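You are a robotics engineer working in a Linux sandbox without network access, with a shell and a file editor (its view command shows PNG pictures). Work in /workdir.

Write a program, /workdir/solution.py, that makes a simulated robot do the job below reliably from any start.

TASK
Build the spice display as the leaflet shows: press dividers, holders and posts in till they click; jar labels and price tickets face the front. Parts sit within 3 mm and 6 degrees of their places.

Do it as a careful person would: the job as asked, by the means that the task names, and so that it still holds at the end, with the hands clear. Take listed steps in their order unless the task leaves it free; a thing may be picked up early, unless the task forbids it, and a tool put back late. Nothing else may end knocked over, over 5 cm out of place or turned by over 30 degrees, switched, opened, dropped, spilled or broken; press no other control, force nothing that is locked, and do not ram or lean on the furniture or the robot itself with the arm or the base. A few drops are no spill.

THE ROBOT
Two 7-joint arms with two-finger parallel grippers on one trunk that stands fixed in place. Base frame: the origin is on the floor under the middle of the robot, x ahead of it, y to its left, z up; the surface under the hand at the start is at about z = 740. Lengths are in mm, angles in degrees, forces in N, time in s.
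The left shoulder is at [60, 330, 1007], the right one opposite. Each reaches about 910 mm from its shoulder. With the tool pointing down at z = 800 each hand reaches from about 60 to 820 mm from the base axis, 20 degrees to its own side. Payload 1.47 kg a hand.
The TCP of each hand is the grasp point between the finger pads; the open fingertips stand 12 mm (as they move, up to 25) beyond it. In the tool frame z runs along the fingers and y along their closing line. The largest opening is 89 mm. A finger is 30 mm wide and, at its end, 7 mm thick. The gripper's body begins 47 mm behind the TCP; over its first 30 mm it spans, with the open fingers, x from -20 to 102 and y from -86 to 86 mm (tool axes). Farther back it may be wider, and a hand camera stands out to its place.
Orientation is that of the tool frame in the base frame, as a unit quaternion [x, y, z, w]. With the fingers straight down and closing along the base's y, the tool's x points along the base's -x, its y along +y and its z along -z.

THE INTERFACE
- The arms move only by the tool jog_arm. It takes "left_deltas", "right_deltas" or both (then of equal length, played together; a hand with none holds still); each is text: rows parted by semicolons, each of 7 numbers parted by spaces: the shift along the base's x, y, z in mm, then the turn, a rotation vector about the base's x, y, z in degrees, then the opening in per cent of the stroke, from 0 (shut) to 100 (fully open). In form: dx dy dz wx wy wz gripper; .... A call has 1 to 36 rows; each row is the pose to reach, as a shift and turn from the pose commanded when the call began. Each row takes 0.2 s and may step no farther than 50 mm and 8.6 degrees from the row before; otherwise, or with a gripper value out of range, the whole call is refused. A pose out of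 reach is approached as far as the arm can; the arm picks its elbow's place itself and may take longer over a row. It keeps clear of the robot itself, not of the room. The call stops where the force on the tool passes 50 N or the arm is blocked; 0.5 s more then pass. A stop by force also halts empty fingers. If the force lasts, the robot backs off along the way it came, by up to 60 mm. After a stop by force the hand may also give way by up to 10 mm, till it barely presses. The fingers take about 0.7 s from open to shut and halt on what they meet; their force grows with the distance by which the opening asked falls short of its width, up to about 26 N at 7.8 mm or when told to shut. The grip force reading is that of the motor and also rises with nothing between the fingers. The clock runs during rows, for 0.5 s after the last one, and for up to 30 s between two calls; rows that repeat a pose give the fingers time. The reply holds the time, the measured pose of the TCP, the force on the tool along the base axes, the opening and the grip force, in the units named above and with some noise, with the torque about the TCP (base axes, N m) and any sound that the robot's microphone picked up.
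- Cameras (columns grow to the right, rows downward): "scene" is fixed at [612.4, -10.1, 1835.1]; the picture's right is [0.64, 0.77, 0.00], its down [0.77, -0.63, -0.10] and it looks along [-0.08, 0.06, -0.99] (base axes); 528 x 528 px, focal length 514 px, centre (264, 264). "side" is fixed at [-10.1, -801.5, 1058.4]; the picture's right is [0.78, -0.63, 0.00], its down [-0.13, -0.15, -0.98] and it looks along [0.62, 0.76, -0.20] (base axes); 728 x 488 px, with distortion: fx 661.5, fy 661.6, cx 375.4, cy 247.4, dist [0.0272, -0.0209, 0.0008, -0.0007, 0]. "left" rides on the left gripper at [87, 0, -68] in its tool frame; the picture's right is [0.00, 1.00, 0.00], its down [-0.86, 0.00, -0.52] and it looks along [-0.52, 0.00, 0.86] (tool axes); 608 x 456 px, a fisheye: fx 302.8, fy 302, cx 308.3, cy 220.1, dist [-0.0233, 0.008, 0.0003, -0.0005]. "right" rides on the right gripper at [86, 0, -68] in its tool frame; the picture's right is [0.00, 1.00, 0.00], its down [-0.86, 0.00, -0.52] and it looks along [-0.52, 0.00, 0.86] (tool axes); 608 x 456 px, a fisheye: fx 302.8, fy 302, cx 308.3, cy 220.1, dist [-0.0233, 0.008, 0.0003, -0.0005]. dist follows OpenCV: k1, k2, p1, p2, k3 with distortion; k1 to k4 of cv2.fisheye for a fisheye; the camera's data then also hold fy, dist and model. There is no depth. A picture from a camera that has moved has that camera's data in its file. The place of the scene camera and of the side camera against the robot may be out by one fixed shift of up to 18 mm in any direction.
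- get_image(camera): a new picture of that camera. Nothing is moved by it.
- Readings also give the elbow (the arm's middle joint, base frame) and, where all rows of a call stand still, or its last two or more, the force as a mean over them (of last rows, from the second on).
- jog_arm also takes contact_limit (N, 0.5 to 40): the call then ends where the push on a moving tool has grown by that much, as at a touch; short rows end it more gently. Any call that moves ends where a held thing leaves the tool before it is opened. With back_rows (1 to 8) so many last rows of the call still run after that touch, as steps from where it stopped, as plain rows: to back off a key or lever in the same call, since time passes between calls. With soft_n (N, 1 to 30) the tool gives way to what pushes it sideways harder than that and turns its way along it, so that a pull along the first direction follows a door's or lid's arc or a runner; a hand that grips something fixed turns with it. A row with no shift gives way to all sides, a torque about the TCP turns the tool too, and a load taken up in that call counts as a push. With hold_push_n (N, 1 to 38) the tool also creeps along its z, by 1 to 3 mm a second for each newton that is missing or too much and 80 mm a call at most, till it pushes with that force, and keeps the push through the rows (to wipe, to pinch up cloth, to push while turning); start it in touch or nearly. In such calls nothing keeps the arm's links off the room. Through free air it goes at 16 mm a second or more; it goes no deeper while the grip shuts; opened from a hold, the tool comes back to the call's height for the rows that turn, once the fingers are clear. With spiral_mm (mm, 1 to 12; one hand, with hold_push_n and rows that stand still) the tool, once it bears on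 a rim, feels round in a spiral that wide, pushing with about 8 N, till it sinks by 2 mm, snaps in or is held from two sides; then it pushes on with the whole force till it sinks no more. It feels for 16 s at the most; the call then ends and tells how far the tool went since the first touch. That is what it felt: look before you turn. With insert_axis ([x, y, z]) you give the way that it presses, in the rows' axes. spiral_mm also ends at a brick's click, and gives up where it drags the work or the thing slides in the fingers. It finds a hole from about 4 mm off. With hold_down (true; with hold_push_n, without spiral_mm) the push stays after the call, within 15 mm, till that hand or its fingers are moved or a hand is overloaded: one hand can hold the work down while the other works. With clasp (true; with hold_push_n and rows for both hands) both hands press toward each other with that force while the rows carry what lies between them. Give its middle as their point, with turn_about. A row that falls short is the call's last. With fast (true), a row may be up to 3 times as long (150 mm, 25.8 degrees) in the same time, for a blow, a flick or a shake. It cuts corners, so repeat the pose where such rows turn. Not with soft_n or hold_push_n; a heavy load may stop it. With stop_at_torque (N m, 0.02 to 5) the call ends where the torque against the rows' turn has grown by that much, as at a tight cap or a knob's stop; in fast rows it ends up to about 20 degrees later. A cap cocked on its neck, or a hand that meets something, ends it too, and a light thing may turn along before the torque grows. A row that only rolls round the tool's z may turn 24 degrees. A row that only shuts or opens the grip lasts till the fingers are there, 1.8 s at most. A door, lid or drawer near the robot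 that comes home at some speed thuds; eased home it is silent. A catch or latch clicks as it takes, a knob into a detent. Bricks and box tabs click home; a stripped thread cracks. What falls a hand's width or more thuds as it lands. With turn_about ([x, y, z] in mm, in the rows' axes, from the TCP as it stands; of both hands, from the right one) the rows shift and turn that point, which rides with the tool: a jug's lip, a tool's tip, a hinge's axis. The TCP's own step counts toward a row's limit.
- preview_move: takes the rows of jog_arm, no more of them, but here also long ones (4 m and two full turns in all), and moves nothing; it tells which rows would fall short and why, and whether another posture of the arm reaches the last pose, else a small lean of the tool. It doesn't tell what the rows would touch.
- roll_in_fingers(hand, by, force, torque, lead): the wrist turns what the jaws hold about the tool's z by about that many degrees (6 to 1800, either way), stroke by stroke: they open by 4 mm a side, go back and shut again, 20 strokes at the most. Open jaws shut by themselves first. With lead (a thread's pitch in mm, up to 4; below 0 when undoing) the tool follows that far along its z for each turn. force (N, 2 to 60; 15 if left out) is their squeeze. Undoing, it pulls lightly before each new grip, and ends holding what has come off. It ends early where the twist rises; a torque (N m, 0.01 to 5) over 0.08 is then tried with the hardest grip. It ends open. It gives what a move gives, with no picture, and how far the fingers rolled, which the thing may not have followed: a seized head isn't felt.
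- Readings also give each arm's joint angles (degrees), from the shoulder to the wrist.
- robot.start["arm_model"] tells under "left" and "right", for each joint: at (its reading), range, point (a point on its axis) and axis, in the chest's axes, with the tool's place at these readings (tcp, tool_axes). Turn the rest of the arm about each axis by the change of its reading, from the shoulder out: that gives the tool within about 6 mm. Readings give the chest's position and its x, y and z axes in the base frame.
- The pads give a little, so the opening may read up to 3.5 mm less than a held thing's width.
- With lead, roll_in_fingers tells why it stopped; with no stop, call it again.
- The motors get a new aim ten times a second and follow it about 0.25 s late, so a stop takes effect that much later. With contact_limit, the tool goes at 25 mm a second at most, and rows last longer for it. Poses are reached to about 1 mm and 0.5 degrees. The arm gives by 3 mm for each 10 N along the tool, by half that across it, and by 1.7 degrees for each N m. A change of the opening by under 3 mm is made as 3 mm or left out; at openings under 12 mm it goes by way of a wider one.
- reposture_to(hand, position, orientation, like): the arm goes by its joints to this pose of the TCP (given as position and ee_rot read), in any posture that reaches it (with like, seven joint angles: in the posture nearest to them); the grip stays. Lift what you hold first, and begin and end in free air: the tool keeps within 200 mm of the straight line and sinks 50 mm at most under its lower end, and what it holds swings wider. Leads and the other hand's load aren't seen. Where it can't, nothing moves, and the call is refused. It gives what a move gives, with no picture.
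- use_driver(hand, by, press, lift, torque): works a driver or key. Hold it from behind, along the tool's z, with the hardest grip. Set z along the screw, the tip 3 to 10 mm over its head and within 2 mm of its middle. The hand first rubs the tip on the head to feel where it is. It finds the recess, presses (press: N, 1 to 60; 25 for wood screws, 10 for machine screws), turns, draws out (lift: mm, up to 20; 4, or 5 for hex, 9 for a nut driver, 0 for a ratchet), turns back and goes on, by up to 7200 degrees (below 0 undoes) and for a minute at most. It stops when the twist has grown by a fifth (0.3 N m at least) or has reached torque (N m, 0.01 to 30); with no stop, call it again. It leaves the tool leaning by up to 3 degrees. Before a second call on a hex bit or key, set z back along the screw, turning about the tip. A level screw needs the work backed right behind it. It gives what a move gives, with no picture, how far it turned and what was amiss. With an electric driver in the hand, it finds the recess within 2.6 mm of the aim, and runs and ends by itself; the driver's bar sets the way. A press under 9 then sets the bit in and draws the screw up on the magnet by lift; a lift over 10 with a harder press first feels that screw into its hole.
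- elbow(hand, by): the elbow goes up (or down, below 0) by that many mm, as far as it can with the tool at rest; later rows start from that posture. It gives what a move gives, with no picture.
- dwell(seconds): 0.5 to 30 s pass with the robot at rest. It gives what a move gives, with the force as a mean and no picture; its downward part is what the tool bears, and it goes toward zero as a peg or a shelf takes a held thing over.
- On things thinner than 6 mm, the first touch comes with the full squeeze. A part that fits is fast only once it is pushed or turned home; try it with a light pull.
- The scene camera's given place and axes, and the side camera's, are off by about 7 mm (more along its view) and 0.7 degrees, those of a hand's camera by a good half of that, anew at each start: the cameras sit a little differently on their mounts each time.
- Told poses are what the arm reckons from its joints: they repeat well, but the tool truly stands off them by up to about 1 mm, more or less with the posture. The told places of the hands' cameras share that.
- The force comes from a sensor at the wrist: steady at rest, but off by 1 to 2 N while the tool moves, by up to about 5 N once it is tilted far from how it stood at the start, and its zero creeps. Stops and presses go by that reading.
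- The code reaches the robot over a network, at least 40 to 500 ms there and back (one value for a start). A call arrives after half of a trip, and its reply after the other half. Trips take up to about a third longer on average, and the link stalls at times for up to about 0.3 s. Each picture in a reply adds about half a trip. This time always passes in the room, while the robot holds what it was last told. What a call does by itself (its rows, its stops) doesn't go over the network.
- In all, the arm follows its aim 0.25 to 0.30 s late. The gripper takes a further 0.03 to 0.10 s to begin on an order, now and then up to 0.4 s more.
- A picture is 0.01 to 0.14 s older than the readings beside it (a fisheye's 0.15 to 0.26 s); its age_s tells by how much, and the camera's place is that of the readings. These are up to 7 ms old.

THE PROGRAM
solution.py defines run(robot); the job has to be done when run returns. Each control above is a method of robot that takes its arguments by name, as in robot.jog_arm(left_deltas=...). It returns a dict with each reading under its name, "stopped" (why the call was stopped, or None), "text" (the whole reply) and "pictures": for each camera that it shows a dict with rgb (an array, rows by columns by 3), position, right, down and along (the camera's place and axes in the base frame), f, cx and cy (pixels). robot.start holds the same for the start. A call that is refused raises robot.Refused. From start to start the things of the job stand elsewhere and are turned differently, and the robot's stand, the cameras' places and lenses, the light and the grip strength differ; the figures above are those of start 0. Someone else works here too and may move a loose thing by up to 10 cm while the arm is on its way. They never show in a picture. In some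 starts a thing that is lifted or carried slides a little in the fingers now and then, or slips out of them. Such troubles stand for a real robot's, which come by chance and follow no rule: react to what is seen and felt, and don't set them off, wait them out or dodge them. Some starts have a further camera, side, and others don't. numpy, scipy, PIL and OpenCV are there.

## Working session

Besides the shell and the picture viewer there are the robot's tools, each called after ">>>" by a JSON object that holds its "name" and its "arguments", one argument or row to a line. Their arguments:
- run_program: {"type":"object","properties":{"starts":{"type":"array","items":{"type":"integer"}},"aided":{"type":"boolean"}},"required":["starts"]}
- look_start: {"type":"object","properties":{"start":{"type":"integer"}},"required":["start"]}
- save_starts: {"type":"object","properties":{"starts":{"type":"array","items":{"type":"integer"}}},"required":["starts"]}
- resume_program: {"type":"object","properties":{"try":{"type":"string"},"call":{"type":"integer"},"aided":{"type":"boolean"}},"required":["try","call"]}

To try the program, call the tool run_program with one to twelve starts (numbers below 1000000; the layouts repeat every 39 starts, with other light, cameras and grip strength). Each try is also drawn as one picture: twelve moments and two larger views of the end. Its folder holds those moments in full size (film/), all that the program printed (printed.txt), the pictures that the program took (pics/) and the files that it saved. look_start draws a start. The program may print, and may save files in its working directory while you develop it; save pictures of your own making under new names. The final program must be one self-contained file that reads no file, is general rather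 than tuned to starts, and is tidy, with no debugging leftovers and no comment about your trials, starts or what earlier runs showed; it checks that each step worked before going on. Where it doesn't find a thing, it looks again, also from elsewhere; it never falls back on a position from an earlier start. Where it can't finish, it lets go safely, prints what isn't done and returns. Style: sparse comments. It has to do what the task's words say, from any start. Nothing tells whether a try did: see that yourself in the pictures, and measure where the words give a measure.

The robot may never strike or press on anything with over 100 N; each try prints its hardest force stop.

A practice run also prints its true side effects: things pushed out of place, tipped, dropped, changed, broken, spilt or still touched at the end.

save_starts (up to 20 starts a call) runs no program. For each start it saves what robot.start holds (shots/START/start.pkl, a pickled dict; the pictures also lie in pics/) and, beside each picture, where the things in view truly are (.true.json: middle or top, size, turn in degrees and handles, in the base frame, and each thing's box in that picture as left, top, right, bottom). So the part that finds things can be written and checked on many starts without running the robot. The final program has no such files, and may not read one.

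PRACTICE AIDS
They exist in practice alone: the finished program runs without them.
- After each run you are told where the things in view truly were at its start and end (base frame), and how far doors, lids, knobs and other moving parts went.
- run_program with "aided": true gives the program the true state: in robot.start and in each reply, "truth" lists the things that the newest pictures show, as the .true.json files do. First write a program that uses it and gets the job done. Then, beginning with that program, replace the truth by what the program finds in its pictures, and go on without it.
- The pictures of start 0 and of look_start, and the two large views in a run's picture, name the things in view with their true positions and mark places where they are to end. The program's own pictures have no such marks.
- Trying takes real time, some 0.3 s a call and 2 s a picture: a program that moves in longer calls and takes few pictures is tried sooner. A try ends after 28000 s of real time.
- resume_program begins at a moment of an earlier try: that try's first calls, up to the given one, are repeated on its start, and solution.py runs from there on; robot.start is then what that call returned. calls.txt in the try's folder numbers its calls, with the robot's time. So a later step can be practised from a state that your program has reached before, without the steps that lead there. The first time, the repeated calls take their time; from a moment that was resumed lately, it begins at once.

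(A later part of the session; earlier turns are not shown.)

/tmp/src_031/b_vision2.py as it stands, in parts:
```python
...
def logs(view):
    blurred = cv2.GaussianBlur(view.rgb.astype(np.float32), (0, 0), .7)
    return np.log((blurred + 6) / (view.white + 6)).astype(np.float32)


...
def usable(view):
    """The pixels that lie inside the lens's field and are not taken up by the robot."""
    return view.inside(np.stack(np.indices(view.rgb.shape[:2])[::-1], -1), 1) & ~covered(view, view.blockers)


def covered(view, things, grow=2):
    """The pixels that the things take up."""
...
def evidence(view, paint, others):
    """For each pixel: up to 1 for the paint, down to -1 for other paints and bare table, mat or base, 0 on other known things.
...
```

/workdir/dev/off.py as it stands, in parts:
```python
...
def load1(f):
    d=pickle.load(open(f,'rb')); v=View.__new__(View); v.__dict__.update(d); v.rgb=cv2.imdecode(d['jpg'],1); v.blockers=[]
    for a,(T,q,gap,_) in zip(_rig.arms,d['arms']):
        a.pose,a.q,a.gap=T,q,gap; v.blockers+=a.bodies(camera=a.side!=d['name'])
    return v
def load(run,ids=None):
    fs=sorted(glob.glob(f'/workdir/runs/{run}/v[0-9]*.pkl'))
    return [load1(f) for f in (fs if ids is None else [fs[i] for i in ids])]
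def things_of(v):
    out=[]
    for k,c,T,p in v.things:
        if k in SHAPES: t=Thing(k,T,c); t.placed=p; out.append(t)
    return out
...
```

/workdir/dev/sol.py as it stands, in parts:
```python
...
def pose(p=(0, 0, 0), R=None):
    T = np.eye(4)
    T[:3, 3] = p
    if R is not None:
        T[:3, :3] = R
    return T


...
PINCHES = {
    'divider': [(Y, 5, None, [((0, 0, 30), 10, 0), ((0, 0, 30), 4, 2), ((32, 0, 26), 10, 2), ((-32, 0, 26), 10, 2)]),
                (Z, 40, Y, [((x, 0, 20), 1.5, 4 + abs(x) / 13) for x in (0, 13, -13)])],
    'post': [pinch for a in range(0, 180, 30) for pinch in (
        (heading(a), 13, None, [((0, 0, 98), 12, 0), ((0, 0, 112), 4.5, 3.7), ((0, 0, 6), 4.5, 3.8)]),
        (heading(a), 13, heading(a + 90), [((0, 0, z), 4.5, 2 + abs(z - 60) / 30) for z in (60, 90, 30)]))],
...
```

```bash
cd /workdir; cat src/b_vision3.py | sed -n 95,275p; grep -n "def likeness" -A32 src/b_vision*.py
```

```text
    (best, order), (second, _) = sorted((-votes[order, range(3)].sum(), order) for order in itertools.permutations(range(3)))[:2]
    note('lanes', votes.ravel())  #dev
    return [COLOURS[i] for i in order] if second - best > 8 and votes[order, range(3)].min() > 3 else None


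# ---------------------------------------------------------------- search

# The axes of a part that can point up when it is at rest, each with the turns that look different.
RESTS = {'divider': [(Z, 180), (Y, 360)], 'post': [(Z, 1), (X, 360)], 'ticket': [(Z, 180), (X, 360)],
         'holder': [(Z, 180), (X, 360), (-Z, 180), (Y, 360)], 'jar': [(Z, 1), (X, 360), (-Z, 1)], 'sign': [(Z, 180), (X, 180)]}
ROUND = ('jar', 'post')


def floor_under(point, things, table):
    for thing in things:
        if thing.kind in FLOORS and (abs(moved(inv(thing.pose), point)[:2]) < thing.shape.hi[:2]).all():
            return thing.pose[2, 3]
    return table


def level_map(views, maps, centre, reach, step):
    """The mean of the views' maps on the level of centre, and the points it was taken at."""
    ticks = np.arange(-reach, reach + 1, step)
    grid = centre + np.stack(np.meshgrid(ticks, ticks, [0], indexing='ij'), -1)[:, :, 0]
    return sum(sample(E, view.project(grid)) for view, E in zip(views, maps)) / len(views), grid


def guesses(blotch, others, table, centre, reach):
    """Poses at rest, within reach of centre, wherever a patch of the thing's colour could be it."""
    shape, kind, poses = blotch.thing.shape, blotch.thing.kind, []
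    painted = shape.skin[shape.skin[:, 2] > PAINTED_FROM.get(kind, -99), :3].mean(0)
    ring = abs(norm(np.stack(np.indices((91, 91)), -1) - 45) * 3 - min(shape.radius, 60) - 15) < 10
    for up, period in RESTS[kind]:
        R = turn(X, 180) if up[2] < 0 else turn(np.cross(up, Z), 90)
        height = (R @ painted)[2] - (shape.corners @ up).min()
        E, grid = level_map(blotch.views, [m[0] for m in blotch.maps], np.r_[centre[:2], table + 8 + height], reach + 90, 3)
        E = (cv2.GaussianBlur(E, (0, 0), np.sort(shape.hi - shape.lo)[1] / 13)
             - 2 * cv2.filter2D(np.maximum(E, 0), -1, ring / ring.sum()))
        tops = np.argwhere((E == ndimage.maximum_filter(E, 7)) & (norm((grid - centre)[..., :2]) < reach))
        for i, j in sorted(tops, key=lambda top: -E[tuple(top)])[:8]:
            point = np.r_[grid[i, j, :2], floor_under(grid[i, j], others, table) + height]
            poses += [flat(*point, yaw) @ pose(-R @ painted, R) for yaw in range(0, period, 15)]
    return np.reshape(poses, (-1, 4, 4))


def levelled(T, up):
    """The axes of T, turned by the least that makes that direction of its own point up."""
    return Rotation.align_vectors([Z], [T[:3, :3] @ up])[0].as_matrix() @ T[:3, :3]


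def at_rest(thing, T, others, table):
    """The nearest pose in which the thing lies or stands flat on what is under it."""
    up = max((axis * s for axis, _ in RESTS[thing.kind] for s in (1, -1)), key=lambda axis: T[2, :3] @ axis)
    if thing.kind in ROUND and abs(T[2, 2]) < .7:
        up = unit(T[2, :3] * (1, 1, 0))
    R, centre = levelled(T, up), moved(T, thing.shape.centre)
    U = pose(centre - R @ thing.shape.centre, R)
    U[2, 3] = floor_under(centre, others, table) - (thing.shape.corners @ up).min()
    return U


class Sighting:
    """A thing fitted to the views from a first guess, with how far the pictures bear it out."""

    def __init__(self, blotch, others, start, spread):
        if blotch.thing.kind in ROUND and start[2, 2] > .9:
            spread = (*spread[:5], 0)
        self.pose, self.met, self.length = fit(blotch.thing, blotch.views, others, spread, start=start)
        if blotch.thing.kind == 'post' and self.pose[2, 2] < .99:
            self.pose = self.pose @ flat(0, 0, 0, np.degrees(np.arctan2(*self.pose[2, 1::-1])))
        self.share, self.spill = blotch.share(self.pose), blotch.spill(self.pose)
        self.worth = self.met + .5 * self.share - .6 * self.spill - 15 / (self.length + 15)
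        points, solids = blotch.thing.shape.points, others
        if self.pose[2, 2] > .99:
            points, solids = points[points[:, 2] >= 0], [t for t in others if t.kind == 'base']
        for solid in solids:
            if norm(solid.centre - self.pose[:3, 3]) < solid.shape.radius + 2 * blotch.thing.shape.radius:
                depth = -solid.shape.distance(moved(inv(solid.pose) @ self.pose, points))
                self.worth -= max(depth.max() - 3, 0) / 10 + max((depth > 1.5).mean() - .05, 0)
        note('sight', blotch.thing, self.pose, self.met, self.length, self.share, self.spill, self.worth)  #dev


def let_down(shape, poses, others, table):
    """The poses lowered or raised till they touch what is under them."""
    cell = lambda points: (points[..., :2] - poses[0, :2, 3]) / 2 + 150
    tops = np.full((300, 300), table, np.float32)
    solids = [moved(t.pose, prism.corners) for t in others if t.kind != 'leaflet' for prism in t.shape.prisms]
    for corners in sorted(solids, key=lambda corners: corners[:, 2].max()):
        cv2.fillConvexPoly(tops, cv2.convexHull(np.int32(cell(corners))), corners[:, 2].max())
    points = RNG.permutation(shape.points)[:200] @ poses[:, :3, :3].transpose(0, 2, 1) + poses[:, None, :3, 3]
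    poses[:, 2, 3] -= (points[..., 2] - sample(tops, cell(points))).min(1)
    return poses


def tumbled(shape, seed, others, table, count=3000):
    """Random poses round the seed, half of them turned much as it is, on or a little sunk into what is under them."""
    scatter = lambda lo, hi: RNG.standard_normal((count, 3)) * RNG.uniform(lo, hi, (count, 1))
    twists = np.c_[scatter(1, 12 + shape.radius / 4), scatter(0, 25)]
    twists[::2, 3:] = Rotation.random(count // 2, RNG).as_rotvec(degrees=True)
    poses = let_down(shape, nudged(seed, moved(seed, shape.centre), np.eye(3), twists), others, table)
    poses[:, 2, 3] -= RNG.uniform(-18, 18, count).clip(0)
    return poses


def best_of(blotch, others, poses, count, per_place, tilt=1):
    """Sightings from the likeliest few of the poses that differ from each other."""
    shape, chosen, is_round = blotch.thing.shape, [], blotch.thing.kind in ROUND
    score, whole = blotch(poses)
    for T in poses[np.argsort(-score / np.sqrt(whole + 1))[:600]]:
        near = [U for U in chosen if norm(moved(U, shape.centre) - moved(T, shape.centre)) < shape.radius]
        alike = any(T[:3, 2] @ U[:3, 2] > .8 and (is_round or abs(T[:3, 0] @ U[:3, 0]) > .8) for U in near)
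        if len(chosen) < count and len(near) < per_place and not alike:
            chosen.append(T)
    chosen = [blotch.improve(T, (5 + shape.radius / 10,) * 2 + (2 + tilt / 4, tilt, tilt, 8)) for T in chosen]
    spread = (2.5, 2.5, 1.3 + tilt / 8, 1.2 + tilt / 3, 1.2 + tilt / 3, 4)
    return [Sighting(blotch, others, T, spread) for T in chosen if blotch.share(T) > 0]


def search(thing, views, others, table, centre, reach):
    """The best sighting of the thing within reach of centre, or None."""
    blotch, shape, found = Blotch(thing, views, others), thing.shape, []
    best = lambda: max(found, key=lambda sighting: sighting.worth)
    for count, per_place in ((5, 2), (6, 6)):
        if len(poses := guesses(blotch, others, table, centre, reach)):
            found += best_of(blotch, others, poses, count, per_place)
        if found:
            centre, reach = moved(best().pose, shape.centre), shape.radius * .6
    if len(views) > 1 and (thing.hints or found and best().worth < 1):
        fallen = [let_down(shape, np.array([T]), others, table)[0] for T in thing.hints[-1:]]
        found += [Sighting(blotch, others, T, (3,) * 6) for T in thing.hints + fallen]
        for seed in fallen + [best().pose]:
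            found += best_of(blotch, others, tumbled(shape, seed, others, table), 5, 4, tilt=9)
        for i in range(16):
            T = sorted(found, key=lambda sighting: -sighting.worth)[i % 2].pose
            T = nudged(T, moved(T, shape.centre), np.eye(3), RNG.standard_normal((1, 6)) * (2, 2, 2, 6, 6, 6))[0]
            found.append(Sighting(blotch, others, T, (3, 3, 3, 7, 7, 7)))
    if not found:
        return None
    wide = 3 + shape.radius / 15
    for _ in range(2):
        found.append(Sighting(blotch, others, best().pose, (wide, wide, 3, 4, 4, 4)))
    if thing.kind in PRESSED:
        flip = pose(shape.hi[2] * Z, turn(Y, 180))
        found += [Sighting(blotch, others, best().pose @ flip @ pose(h * Z), (2, 2, 2, 2, 2, 2)) for h in (0, shape.lo[2])]
    resting = Sighting(blotch, others, at_rest(thing, best().pose, others, table), (2, 2, .3, .3, .3, 3))
    return resting if resting.worth > best().worth - .07 else best()


def find_mats(views, base, table):
    """Rough places of the blue mats, taken to face roughly the way that the base does."""
    E, grid = level_map(views, [evidence(view, 'blue', [base]) for view in views], np.r_[base.pose[:2, 3], table + TABLE_TO_MAT], 700, 5)
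    best = []
    for yaw in yaw_of(base.pose) + np.arange(-60, 61, 3):
        x, y = (np.stack(np.indices((101, 101)) * 5. - 250, -1) @ turn(Z, yaw)[:2, :2]).transpose(2, 0, 1)
        outside = np.maximum(abs(x) - 145, abs(y) - 120)
        S = cv2.filter2D(E, -1, ((outside < 0) * 1. - (abs(outside - 15) < 15)).astype(np.float32), borderType=cv2.BORDER_CONSTANT)
        best += [(S[i, j], flat(*grid[i, j], yaw)) for i, j in np.argwhere((S == ndimage.maximum_filter(S, 41)) & (S > 500))]
    mats = []
    for _, T in sorted(best, key=lambda option: -option[0]):
        if all(norm((T - U)[:3, 3]) > 220 for U in mats):
            mats.append(T)
    return mats[:2]


def find_leaflet(views, others, base, table):
    """The leaflet behind the base: a pale face that rises from bare table."""
    leaflet = Thing('leaflet')
    poses = np.array([base.pose @ flat(x, y, table - base.pose[2, 3], yaw) for x in range(100, 400, 12)
                      for y in range(-300, 301, 20) for yaw in range(-32, 33, 4)])
    face = [(.58 * z, y, z) for z in (8, 20, 45, 80) for y in np.linspace(-195, 195, 9)]
    beside = [(x, y, 0) for x in (-10, -25) for y in np.linspace(-195, 195, 9)] + [(x, y, 0) for x in (0, 20, 40) for y in (-235, 235)]
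    points = np.array(face + beside) @ poses[:, :3, :3].transpose(0, 2, 1) + poses[:, None, :3, 3]
    signs = np.r_[np.ones(len(face)), np.full(len(beside), -1.5)]
    score = sum(sample(evidence(view, 'pale', others), view.project(points)) @ signs for view in views)
    fits = [fit(leaflet, views, others, (8, 14, 0, 0, 0, 2), start=T) for T in poses[np.argsort(-score)[:4]]]
    leaflet.pose, met, _ = max(fits, key=lambda result: result[1])
    return leaflet, met
src/b_vision2.py:16:def likeness(view, paint):
src/b_vision2.py-17-    """For each pixel, from 0 to 1, how like that paint it is; the base plate counts as white."""
src/b_vision2.py-18-    if paint == 'ground':
src/b_vision2.py-19-        return np.maximum(likeness(view, 'blue'), likeness(view, 'wood'))
src/b_vision2.py-20-    if paint == 'any':
src/b_vision2.py-21-        return 1 - likeness(view, 'ground')
src/b_vision2.py-22-    if paint == 'busy':
src/b_vision2.py-23-        grey = cv2.GaussianBlur(view.rgb.mean(2), (0, 0), .8)
src/b_vision2.py-24-        odd = abs(np.log((grey + 6) / (cv2.medianBlur(grey.astype(np.uint8), 25) + 6.5)))
src/b_vision2.py-25-        return soft(cv2.GaussianBlur(odd, (0, 0), 2), .06, .025).astype(np.float32)
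src/b_vision2.py-26-    L = cv2.GaussianBlur(logs(view), (0, 0), .6)
src/b_vision2.py-27-    a, b, light = L[..., 0] - L[..., 1], L[..., 1] - L[..., 2], L.mean(2)
src/b_vision2.py-28-    grey = lambda width: soft(-abs(a + b + .03), -width, .06) * soft(-abs(a - b), -.22, .06)
src/b_vision2.py-29-    return {
src/b_vision2.py-30-        'red': lambda: soft(a, .48, .1),
src/b_vision2.py-31-        'yellow': lambda: soft(b, .62, .12) * soft(-abs(a - .2), -.25, .08),
src/b_vision2.py-32-        'green': lambda: soft(b - a, .42, .1) * soft(-a, .2, .08),
src/b_vision2.py-33-        'blue': lambda: soft(-a - b, .31, .06) * soft(-b, .07, .05) * soft(light, -1.75, .15),
src/b_vision2.py-34-        'wood': lambda: soft(a + b, .28, .07) * soft(-abs(b - a - .1), -.22, .06) * soft(-b, -.52, .08) * soft(light, -1.5, .2),
src/b_vision2.py-35-        'white': lambda: grey(.2) * soft(light, -.6, .15),
src/b_vision2.py-36-        'pale': lambda: grey(.22) * soft(light, -1.15, .15),
src/b_vision2.py-37-        'dark': lambda: np.maximum(grey(.34) * soft(-light, 1.1, .15), soft(-light, 1.7, .15) * soft(-abs(a - b), -.3, .1)),
src/b_vision2.py-38-    }[paint]().astype(np.float32)
src/b_vision2.py-39-
src/b_vision2.py-40-
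src/b_vision2.py-41-@functools.lru_cache(40)
src/b_vision2.py-42-def usable(view):
src/b_vision2.py-43-    """The pixels that lie inside the lens's field and are not taken up by the robot."""
src/b_vision2.py-44-    return view.inside(np.stack(np.indices(view.rgb.shape[:2])[::-1], -1), 1) & ~covered(view, view.blockers)
src/b_vision2.py-45-
src/b_vision2.py-46-
src/b_vision2.py-47-def covered(view, things, grow=2):
src/b_vision2.py-48-    """The pixels that the things take up."""
```

```bash
cd /workdir/dev; python3 - <<'E'
import pickle,cv2,numpy as np
ims=[]
for i in (27,32,46,74):
    d=pickle.load(open(f'../runs/036_start254/v{i:03d}.pkl','rb')); im=cv2.imdecode(d['jpg'],1)[...,::-1]; ims.append(im); print(i,d['name'],d['white'])
cv2.imwrite('../view/a.png',np.vstack([np.hstack(ims[:2]),np.hstack(ims[2:])]))
E
```

```text
27 right [136. 138. 137.]
32 right [136. 138. 137.]
46 right [136. 138. 137.]
74 left [139. 144. 140.]
```

View /workdir/view/a.png

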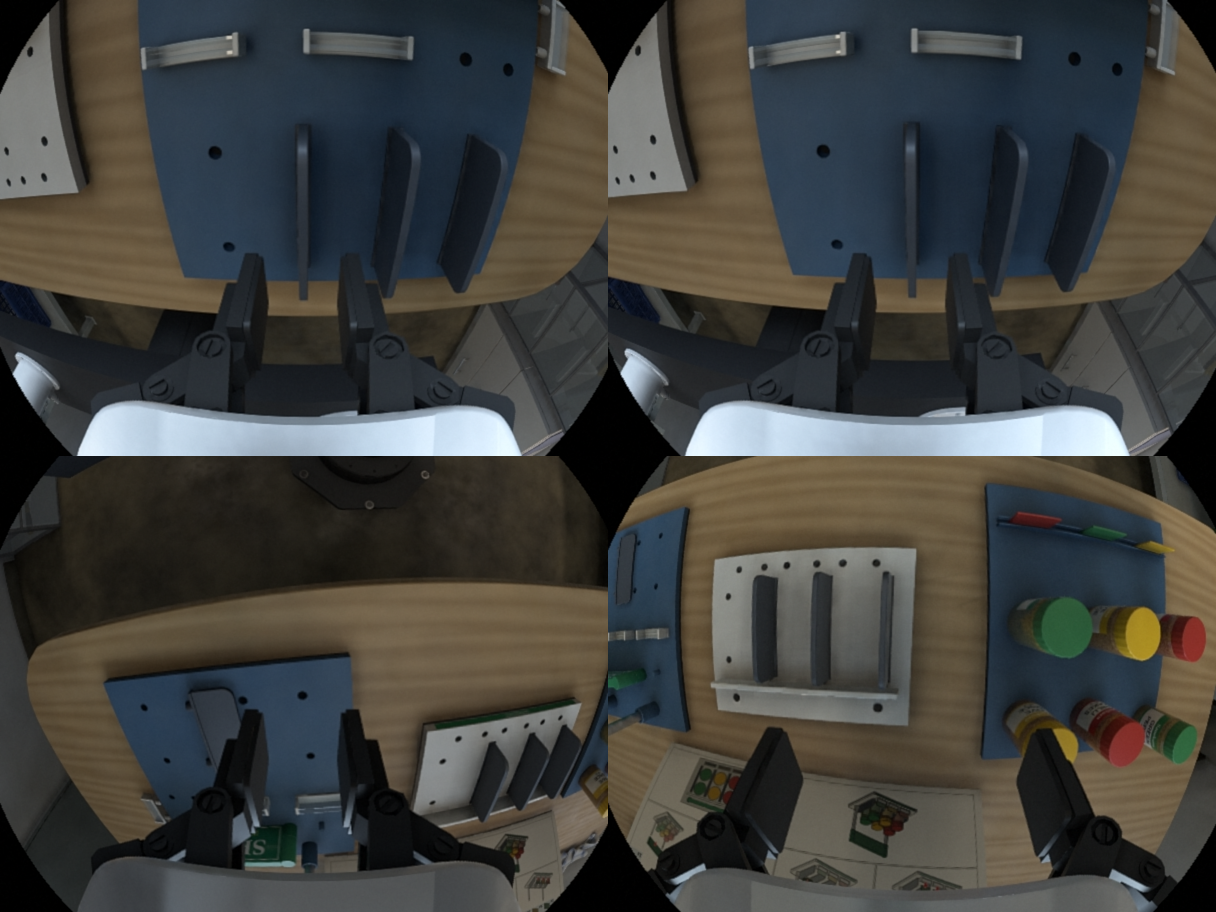

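```bash
cd /workdir/dev; sed -n 1,15p ../src/b_vision2.py; sed -n 47,75p ../src/b_vision2.py; grep -n "^class Blotch" -A62 ../src/b_vision3.py; grep -n "^PAINT" -A3 ../src/*.py; cat off.py | head -40
```

```text
# ---------------------------------------------------------------- colour

def soft(x, edge, width):
    return .5 + .5 * np.tanh((x - edge) / width)


@functools.lru_cache(8)
def logs(view):
    blurred = cv2.GaussianBlur(view.rgb.astype(np.float32), (0, 0), .7)
    return np.log((blurred + 6) / (view.white + 6)).astype(np.float32)


@functools.lru_cache(40)
def covered(view, things, grow=2):
    """The pixels that the things take up."""
    mask = np.zeros(view.rgb.shape[:2], np.uint8)
    for thing in things:
        for prism in thing.shape.prisms:
            points = moved(thing.pose, prism.frame)
            ahead = unit(points - view.eye) @ view.pose[:3, 2]
            if ahead.max() > .3:
                uv = view.project(points[ahead > -.1])
                cv2.fillConvexPoly(mask, cv2.convexHull(np.round(uv).astype(np.int32)), 1)
    return cv2.dilate(mask, np.ones((2 * grow + 1,) * 2, np.uint8)) > 0


def lined(view, things):
    """The pixels on and beside the edges of the things."""
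    mask = np.zeros(view.rgb.shape[:2], np.uint8)
    for thing in things:
        edges = thing.shape.edges
        edges = edges[~thing.shape.hides_own(moved(inv(thing.pose), view.eye), edges[:, :3])]
        ends = edges[:, None, :3] + edges[:, None, 3:6] * edges[:, None, 12:] * [[-.5], [.5]]
        cv2.polylines(mask, np.round(view.project(moved(thing.pose, ends))).astype(np.int32), False, 1, 7)
    return mask > 0


def evidence(view, paint, others):
    """For each pixel: up to 1 for the paint, down to -1 for other paints and bare table, mat or base, 0 on other known things.

    On the white base, a pale thing shows only by its marks, its shading and the tint of a clear pane.
    """
../src/a_shapes.py:201:PAINTED_FROM = {'jar': 67, 'ticket': 22}
../src/a_shapes.py-202-FLOORS, PRESSED = ('base', 'parts mat', 'jar mat'), ('divider', 'post', 'holder')
../src/a_shapes.py:203:PAINTS = {'base': 'white', 'parts mat': 'blue', 'jar mat': 'blue', 'leaflet': 'pale', 'divider': 'dark', 'post': 'any',
../src/a_shapes.py-204-          'holder': 'pale', 'sign': 'green'}
../src/a_shapes.py-205-COLOURS, LANES, LABEL = ('red', 'yellow', 'green'), (58, 0, -58), 75.3
../src/a_shapes.py-206-DIVIDER_PLACES = [(-8, y, 0) for y in (87, 29, -29, -87)]
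# offline helpers: load recorded views, overlays
import sys, glob, json; sys.path.insert(0,'/workdir/dev')
from fake import *
from cam import sheet
_rig=Rig(Fake(0))
def load1(f):
    d=pickle.load(open(f,'rb')); v=View.__new__(View); v.__dict__.update(d); v.rgb=cv2.imdecode(d['jpg'],1); v.blockers=[]
    for a,(T,q,gap,_) in zip(_rig.arms,d['arms']):
        a.pose,a.q,a.gap=T,q,gap; v.blockers+=a.bodies(camera=a.side!=d['name'])
    return v
def load(run,ids=None):
    fs=sorted(glob.glob(f'/workdir/runs/{run}/v[0-9]*.pkl'))
    return [load1(f) for f in (fs if ids is None else [fs[i] for i in ids])]
def things_of(v):
    out=[]
    for k,c,T,p in v.things:
        if k in SHAPES: t=Thing(k,T,c); t.placed=p; out.append(t)
    return out
def draw(v,things,scale=2,crop=None,flip=True):
    im=cv2.resize(v.rgb,None,fx=scale,fy=scale,interpolation=cv2.INTER_CUBIC)
    for t in things:
        if t.pose is None: continue
        E=t.shape.edges; T=inv(t.pose); eye=moved(T,v.eye); w=eye-E[:,:3]
        f1,f2=(E[:,6:9]*w).sum(1)>0,(E[:,9:12]*w).sum(1)>0; c=(E[:,6:9]*E[:,9:12]).sum(1)
        k=(f1!=f2)|(f1&f2&((c<.8)|(c>.9999))); P=E[k,:3]; P=P[~t.shape.hides_own(eye,P)]
        for u in v.project(moved(t.pose,P)): cv2.circle(im,tuple(np.round(((u+.5)*scale-.5)*4).astype(int)),2+scale,(255,0,255),-1,cv2.LINE_AA,2)
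    if crop is not None:
        c,r=crop; u=(v.project(np.asarray(c,float))+.5)*scale; im=cv2.getRectSubPix(im,(int(2*r*scale),int(2*r*scale*.8)),tuple(map(float,np.round(u))))
    return np.ascontiguousarray(im[::-1,::-1]) if flip and v.fisheye is not None else im
def set9():
    D=pickle.load(open('/workdir/dev/set9.pkl','rb'))
    for V,B in D.values():
        for v in V:
            for a,(T,q,gap,_) in zip(_rig.arms,v.arms): a.pose,a.q,a.gap=T,q,gap; v.blockers+=a.bodies(camera=a.side!=v.name)
    return D
NAMES={'header sign':('sign',None,27.5),'lane divider':('divider',None,16),'ticket holder':('holder',None,6),'red price ticket':('ticket','red',18),'yellow price ticket':('ticket','yellow',18),'green price ticket':('ticket','green',18),
 'chilli flake jar':('jar','red',42),'five spice jar':('jar','yellow',42),'green pepper jar':('jar','green',42)}
def true_things(truths):
    T={}
    for L in truths:
```

```bash
cd /workdir/dev; sed -n 75,150p ../src/b_vision2.py; cat > dc.py <<'E'
from off import *
import sys
for run in sys.argv[1:]:
  for d in sorted(glob.glob(f'../runs/{run}_*')):
    out=[]
    for i in (17,19,20,23,24,27):
        try: v=load1(f'{d}/v{i:03d}.pkl')
        except Exception: continue
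        if v.name!='right': continue
        w=load1(f'{d}/v023.pkl') if i<23 else v
        if i<23: v.white=load1(f'{d}/v024.pkl').white if load1(f'{d}/v024.pkl').name=='right' else w.white
        T=[t for t in things_of(w) if t.pose is not None]
        mat=next((t for t in T if t.kind=='parts mat'),None)
        D=[t for t in T if t.kind=='divider' and not t.placed and t.pose[2,3]<756]
        if mat is None or not D: continue
        L=logs(v); c=L[...,2]-L[...,0]; l=L.mean(2); u=usable(v)
        md=cv2.erode(covered(v,D,0).astype(np.uint8),np.ones((5,5)))>0; md&=u
        mm=covered(v,[mat],0)&~covered(v,[t for t in T if t.kind in PINCHES],6)&u
        if md.sum()>300 and mm.sum()>1000: out.append('%d: div %.2f/%.2f l%.1f mat %.2f/%.2f l%.1f dk%.2f'%(i,np.median(c[md]),np.percentile(c[md],85),np.median(l[md]),np.percentile(c[mm],10),np.median(c[mm]),np.median(l[mm]),evidence(v,'dark',[])[md].mean()))
    print(d[8:11],d[-3:],' | '.join(out[-2:]))
E
python3 dc.py 028 031 034 036
```

```text
    """
    bases = [t for t in others if t.kind == 'base']
    plate, free = covered(view, bases, 1), usable(view) & ~covered(view, [t for t in others if t.kind not in FLOORS])
    against = [likeness(view, 'wood')]
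    if paint != 'blue':
        against += [likeness(view, 'blue'), plate * likeness(view, 'white')]
    if paint in COLOURS:
        against += [likeness(view, colour) for colour in COLOURS if colour != paint]
    E = likeness(view, paint) - np.max(against, 0)
    if paint in ('pale', 'any'):
        E[plate] = ((2 * likeness(view, 'busy') - 1) * ~lined(view, bases))[plate]
        if paint == 'pale' and (plate & free).any():
            tint = cv2.GaussianBlur(logs(view) @ np.float32((-1, .5, .5)), (0, 0), 1.2)
            E[plate] = np.maximum(E, 2 * soft(tint - np.median(tint[plate & free]), .04, .015) - 1)[plate]
    return E * free


def nudged(T, centre, frame, twists):
    """Poses T after each shift and turn (about centre), given in the axes of frame."""
    R = Rotation.from_rotvec(twists[:, 3:] @ frame.T, degrees=True).as_matrix()
    poses = np.tile(np.eye(4), (len(twists), 1, 1))
    poses[:, :3, :3] = R @ T[:3, :3]
    poses[:, :3, 3] = centre + twists[:, :3] @ frame.T + R @ (T[:3, 3] - centre)
    return poses


def maximise(score, size, rounds=7, count=200):
    """Cross-entropy search round 0, with a first spread of 1."""
    mean, root = np.zeros(size), np.eye(size)
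    for _ in range(rounds):
        trials = mean + RNG.standard_normal((count, size)) @ root
        trials[0] = mean
        values = score(trials)
        best = trials[np.argsort(-values)[:count // 10]]
        root = np.linalg.cholesky(.75 * np.cov(best.T).reshape(size, size) + .25 * root.T @ root + 1e-9 * np.eye(size)).T
        mean = best[:5].mean(0)
    return mean


class Blotch:
    """Judges poses of a thing by the colours that its faces would cover."""

    def __init__(self, thing, views, others):
        self.thing, self.views = thing, views
        self.alike = [t for t in others if t.kind == 'base' and thing.paint in ('pale', 'any')]
        skin = thing.shape.skin
        keep = np.random.default_rng(1).permutation(len(skin))[:260]
        self.skin, self.area = skin[keep], skin[keep, 6] * len(skin) / len(keep)
        self.main = self.skin[:, 2] > PAINTED_FROM.get(thing.kind, -99)
        self.maps = [[evidence(view, paint, others) for paint in (thing.paint, 'any')[:2 - self.main.all()]] for view in views]

    def __call__(self, poses):
        """For each pose, the area that speaks for it less that against, and the whole area in sight."""
        R = poses[:, :3, :3].transpose(0, 2, 1)
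        points, normals = self.skin[:, :3] @ R + poses[:, None, :3, 3], self.skin[:, 3:6] @ R
        score = whole = 0
        for view, maps in zip(self.views, self.maps):
            facing = np.maximum((unit(view.eye - points) * normals).sum(2), 0) * self.area * np.where(self.main, 1, .15)
            uv = view.project(points)
            E = np.where(self.main, sample(maps[0], uv), sample(maps[-1], uv))
            score, whole = score + (facing * E).sum(1), whole + (facing * abs(E)).sum(1)
        return score / len(self.views), whole / len(self.views)

    def share(self, T):
        """From -1 to 1: how far the colours agree with that pose; near 0 also where little of it is seen."""
        score, whole = self(T[None])
        return score[0] / (whole[0] + .02 * self.area.sum())

    def spill(self, T):
        """How much of the thing's paint lies close round it, as with a patch of something larger."""
        there = [Thing(self.thing.kind, T)]
        rings = [maps[0][covered(view, there, 7) & ~covered(view, there, 3) & ~covered(view, self.alike)]
                 for view, maps in zip(self.views, self.maps)]
        ring = np.concatenate(rings)
        return np.maximum(ring, 0).sum() / (abs(ring).sum() + 1)

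028 101 19: div 0.35/0.41 l-1.9 mat 0.37/0.49 l-1.2 dk0.71 | 27: div 0.26/0.30 l-1.6 mat -0.46/0.53 l-1.0 dk0.64
028 102 17: div 0.27/0.36 l-1.4 mat 0.29/0.40 l-1.1 dk0.43 | 19: div 0.30/0.34 l-1.7 mat 0.35/0.45 l-1.1 dk0.66
028 103 17: div 0.36/0.48 l-1.9 mat 0.37/0.42 l-0.9 dk0.73
028 106 17: div 0.42/0.51 l-2.2 mat 0.24/0.40 l-0.9 dk0.93 | 23: div 0.32/0.40 l-1.7 mat 0.36/0.45 l-0.9 dk0.51
028 t78 24: div 0.34/0.45 l-1.8 mat 0.35/0.44 l-1.0 dk0.55 | 27: div 0.34/0.47 l-1.7 mat 0.34/0.43 l-0.9 dk0.41
028 t80 20: div 0.28/0.37 l-1.7 mat 0.33/0.45 l-1.1 dk0.66 | 23: div 0.28/0.39 l-1.7 mat 0.35/0.45 l-1.1 dk0.65
028 t84 24: div 0.32/0.42 l-1.7 mat 0.40/0.49 l-0.9 dk0.43 | 27: div 0.20/0.25 l-1.2 mat 0.40/0.48 l-0.9 dk0.63
028 t92 23: div 0.32/0.33 l-1.6 mat 0.27/0.52 l-1.0 dk0.41 | 24: div 0.35/0.41 l-1.4 mat 0.39/0.45 l-1.0 dk0.00
028 t97 19: div 0.33/0.40 l-1.8 mat 0.35/0.45 l-1.1 dk0.65 | 27: div 0.35/0.47 l-1.7 mat 0.38/0.45 l-0.9 dk0.57
031 105 17: div 0.29/0.37 l-1.3 mat 0.15/0.39 l-1.0 dk0.32 | 27: div 0.26/0.31 l-1.6 mat -0.45/0.52 l-1.0 dk0.71
031 107 17: div 0.31/0.39 l-1.5 mat 0.29/0.39 l-1.0 dk0.24 | 19: div 0.30/0.37 l-1.7 mat 0.35/0.45 l-1.1 dk0.61
031 108 17: div 0.32/0.38 l-1.6 mat 0.31/0.40 l-1.0 dk0.33 | 19: div 0.32/0.38 l-1.8 mat 0.35/0.46 l-1.1 dk0.59
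031 110 24: div 0.29/0.39 l-1.5 mat 0.36/0.44 l-0.8 dk0.26 | 27: div 0.17/0.25 l-1.1 mat 0.35/0.43 l-0.7 dk0.28
031 111 19: div 0.37/0.41 l-1.7 mat 0.38/0.49 l-1.0 dk0.13 | 27: div 0.31/0.37 l-1.5 mat -0.44/0.55 l-0.9 dk0.28
031 112 24: div 0.30/0.33 l-1.8 mat 0.28/0.47 l-0.9 dk0.74 | 27: div 0.33/0.43 l-1.7 mat 0.39/0.44 l-0.8 dk0.45
031 113 24: div 0.33/0.45 l-1.5 mat 0.41/0.46 l-0.7 dk0.05 | 27: div 0.20/0.26 l-1.2 mat 0.41/0.46 l-0.8 dk0.55
031 114 17: div 0.45/0.51 l-2.1 mat 0.38/0.43 l-0.9 dk0.91 | 23: div 0.45/0.55 l-2.0 mat 0.41/0.47 l-0.9 dk0.80
031 116 17: div 0.36/0.46 l-1.4 mat 0.32/0.45 l-0.9 dk-0.11 | 19: div 0.32/0.40 l-1.7 mat 0.38/0.49 l-0.9 dk0.53
031 t84 17: div 0.45/0.54 l-2.1 mat 0.37/0.43 l-0.9 dk0.88
034 201 24: div 0.29/0.40 l-1.5 mat 0.36/0.47 l-0.9 dk0.12 | 27: div 0.32/0.35 l-1.4 mat 0.12/0.44 l-0.8 dk0.22
034 204 24: div 0.28/0.34 l-1.5 mat 0.37/0.43 l-0.9 dk0.44 | 27: div 0.31/0.34 l-1.5 mat 0.34/0.45 l-0.9 dk0.44
034 207 24: div 0.32/0.40 l-1.7 mat 0.39/0.48 l-1.0 dk0.49 | 27: div 0.34/0.43 l-1.7 mat 0.38/0.46 l-1.0 dk0.50
034 210 23: div 0.35/0.40 l-1.7 mat 0.35/0.45 l-1.1 dk0.36 | 24: div 0.33/0.41 l-1.6 mat 0.39/0.46 l-1.0 dk0.32
034 213 17: div 0.29/0.35 l-1.5 mat 0.27/0.38 l-1.0 dk0.48 | 19: div 0.30/0.36 l-1.8 mat 0.31/0.44 l-1.2 dk0.74
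034 216 19: div 0.41/0.54 l-2.2 mat 0.35/0.45 l-0.9 dk0.84 | 20: div 0.33/0.39 l-1.7 mat 0.41/0.50 l-1.0 dk0.45
034 219 24: div 0.28/0.34 l-1.7 mat 0.40/0.51 l-1.2 dk0.70 | 27: div 0.30/0.39 l-1.7 mat 0.36/0.42 l-0.9 dk0.43
034 222 17: div 0.31/0.39 l-1.3 mat 0.29/0.40 l-1.0 dk0.19
034 225 19: div 0.29/0.35 l-1.7 mat 0.34/0.45 l-1.1 dk0.64 | 27: div 0.32/0.43 l-1.7 mat 0.35/0.43 l-1.0 dk0.59
036 236 20: div 0.30/0.35 l-1.8 mat 0.34/0.48 l-1.1 dk0.82 | 23: div 0.32/0.41 l-1.7 mat 0.37/0.44 l-1.1 dk0.57
036 238 24: div 0.26/0.32 l-1.8 mat 0.21/0.48 l-0.9 dk0.86 | 27: div 0.31/0.39 l-1.8 mat 0.16/0.42 l-0.8 dk0.74
036 241 19: div 0.31/0.37 l-1.7 mat 0.37/0.48 l-1.1 dk0.50 | 23: div 0.29/0.32 l-1.5 mat -0.37/0.55 l-0.9 dk0.58
036 244 24: div 0.23/0.27 l-1.3 mat -0.49/0.44 l-0.7 dk0.74 | 27: div 0.29/0.33 l-1.6 mat 0.32/0.47 l-0.7 dk0.61
036 252 23: div 0.27/0.29 l-1.6 mat -0.39/0.53 l-1.0 dk0.80 | 27: div 0.24/0.27 l-1.7 mat -0.50/0.50 l-1.0 dk0.80
036 254 24: div 0.35/0.43 l-1.4 mat 0.42/0.50 l-1.0 dk-0.19 | 27: div 0.38/0.46 l-1.5 mat 0.40/0.49 l-1.0 dk-0.32
036 259 24: div 0.33/0.44 l-1.7 mat 0.35/0.44 l-1.0 dk0.47 | 27: div 0.21/0.26 l-1.2 mat 0.35/0.44 l-0.9 dk0.58
036 265 17: div 0.35/0.41 l-1.3 mat 0.32/0.42 l-1.0 dk-0.07 | 27: div 0.30/0.43 l-1.6 mat 0.38/0.45 l-0.9 dk0.45
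036 270 24: div 0.27/0.39 l-1.7 mat 0.38/0.47 l-0.9 dk0.56 | 27: div 0.18/0.34 l-1.2 mat 0.38/0.45 l-0.9 dk0.53
```

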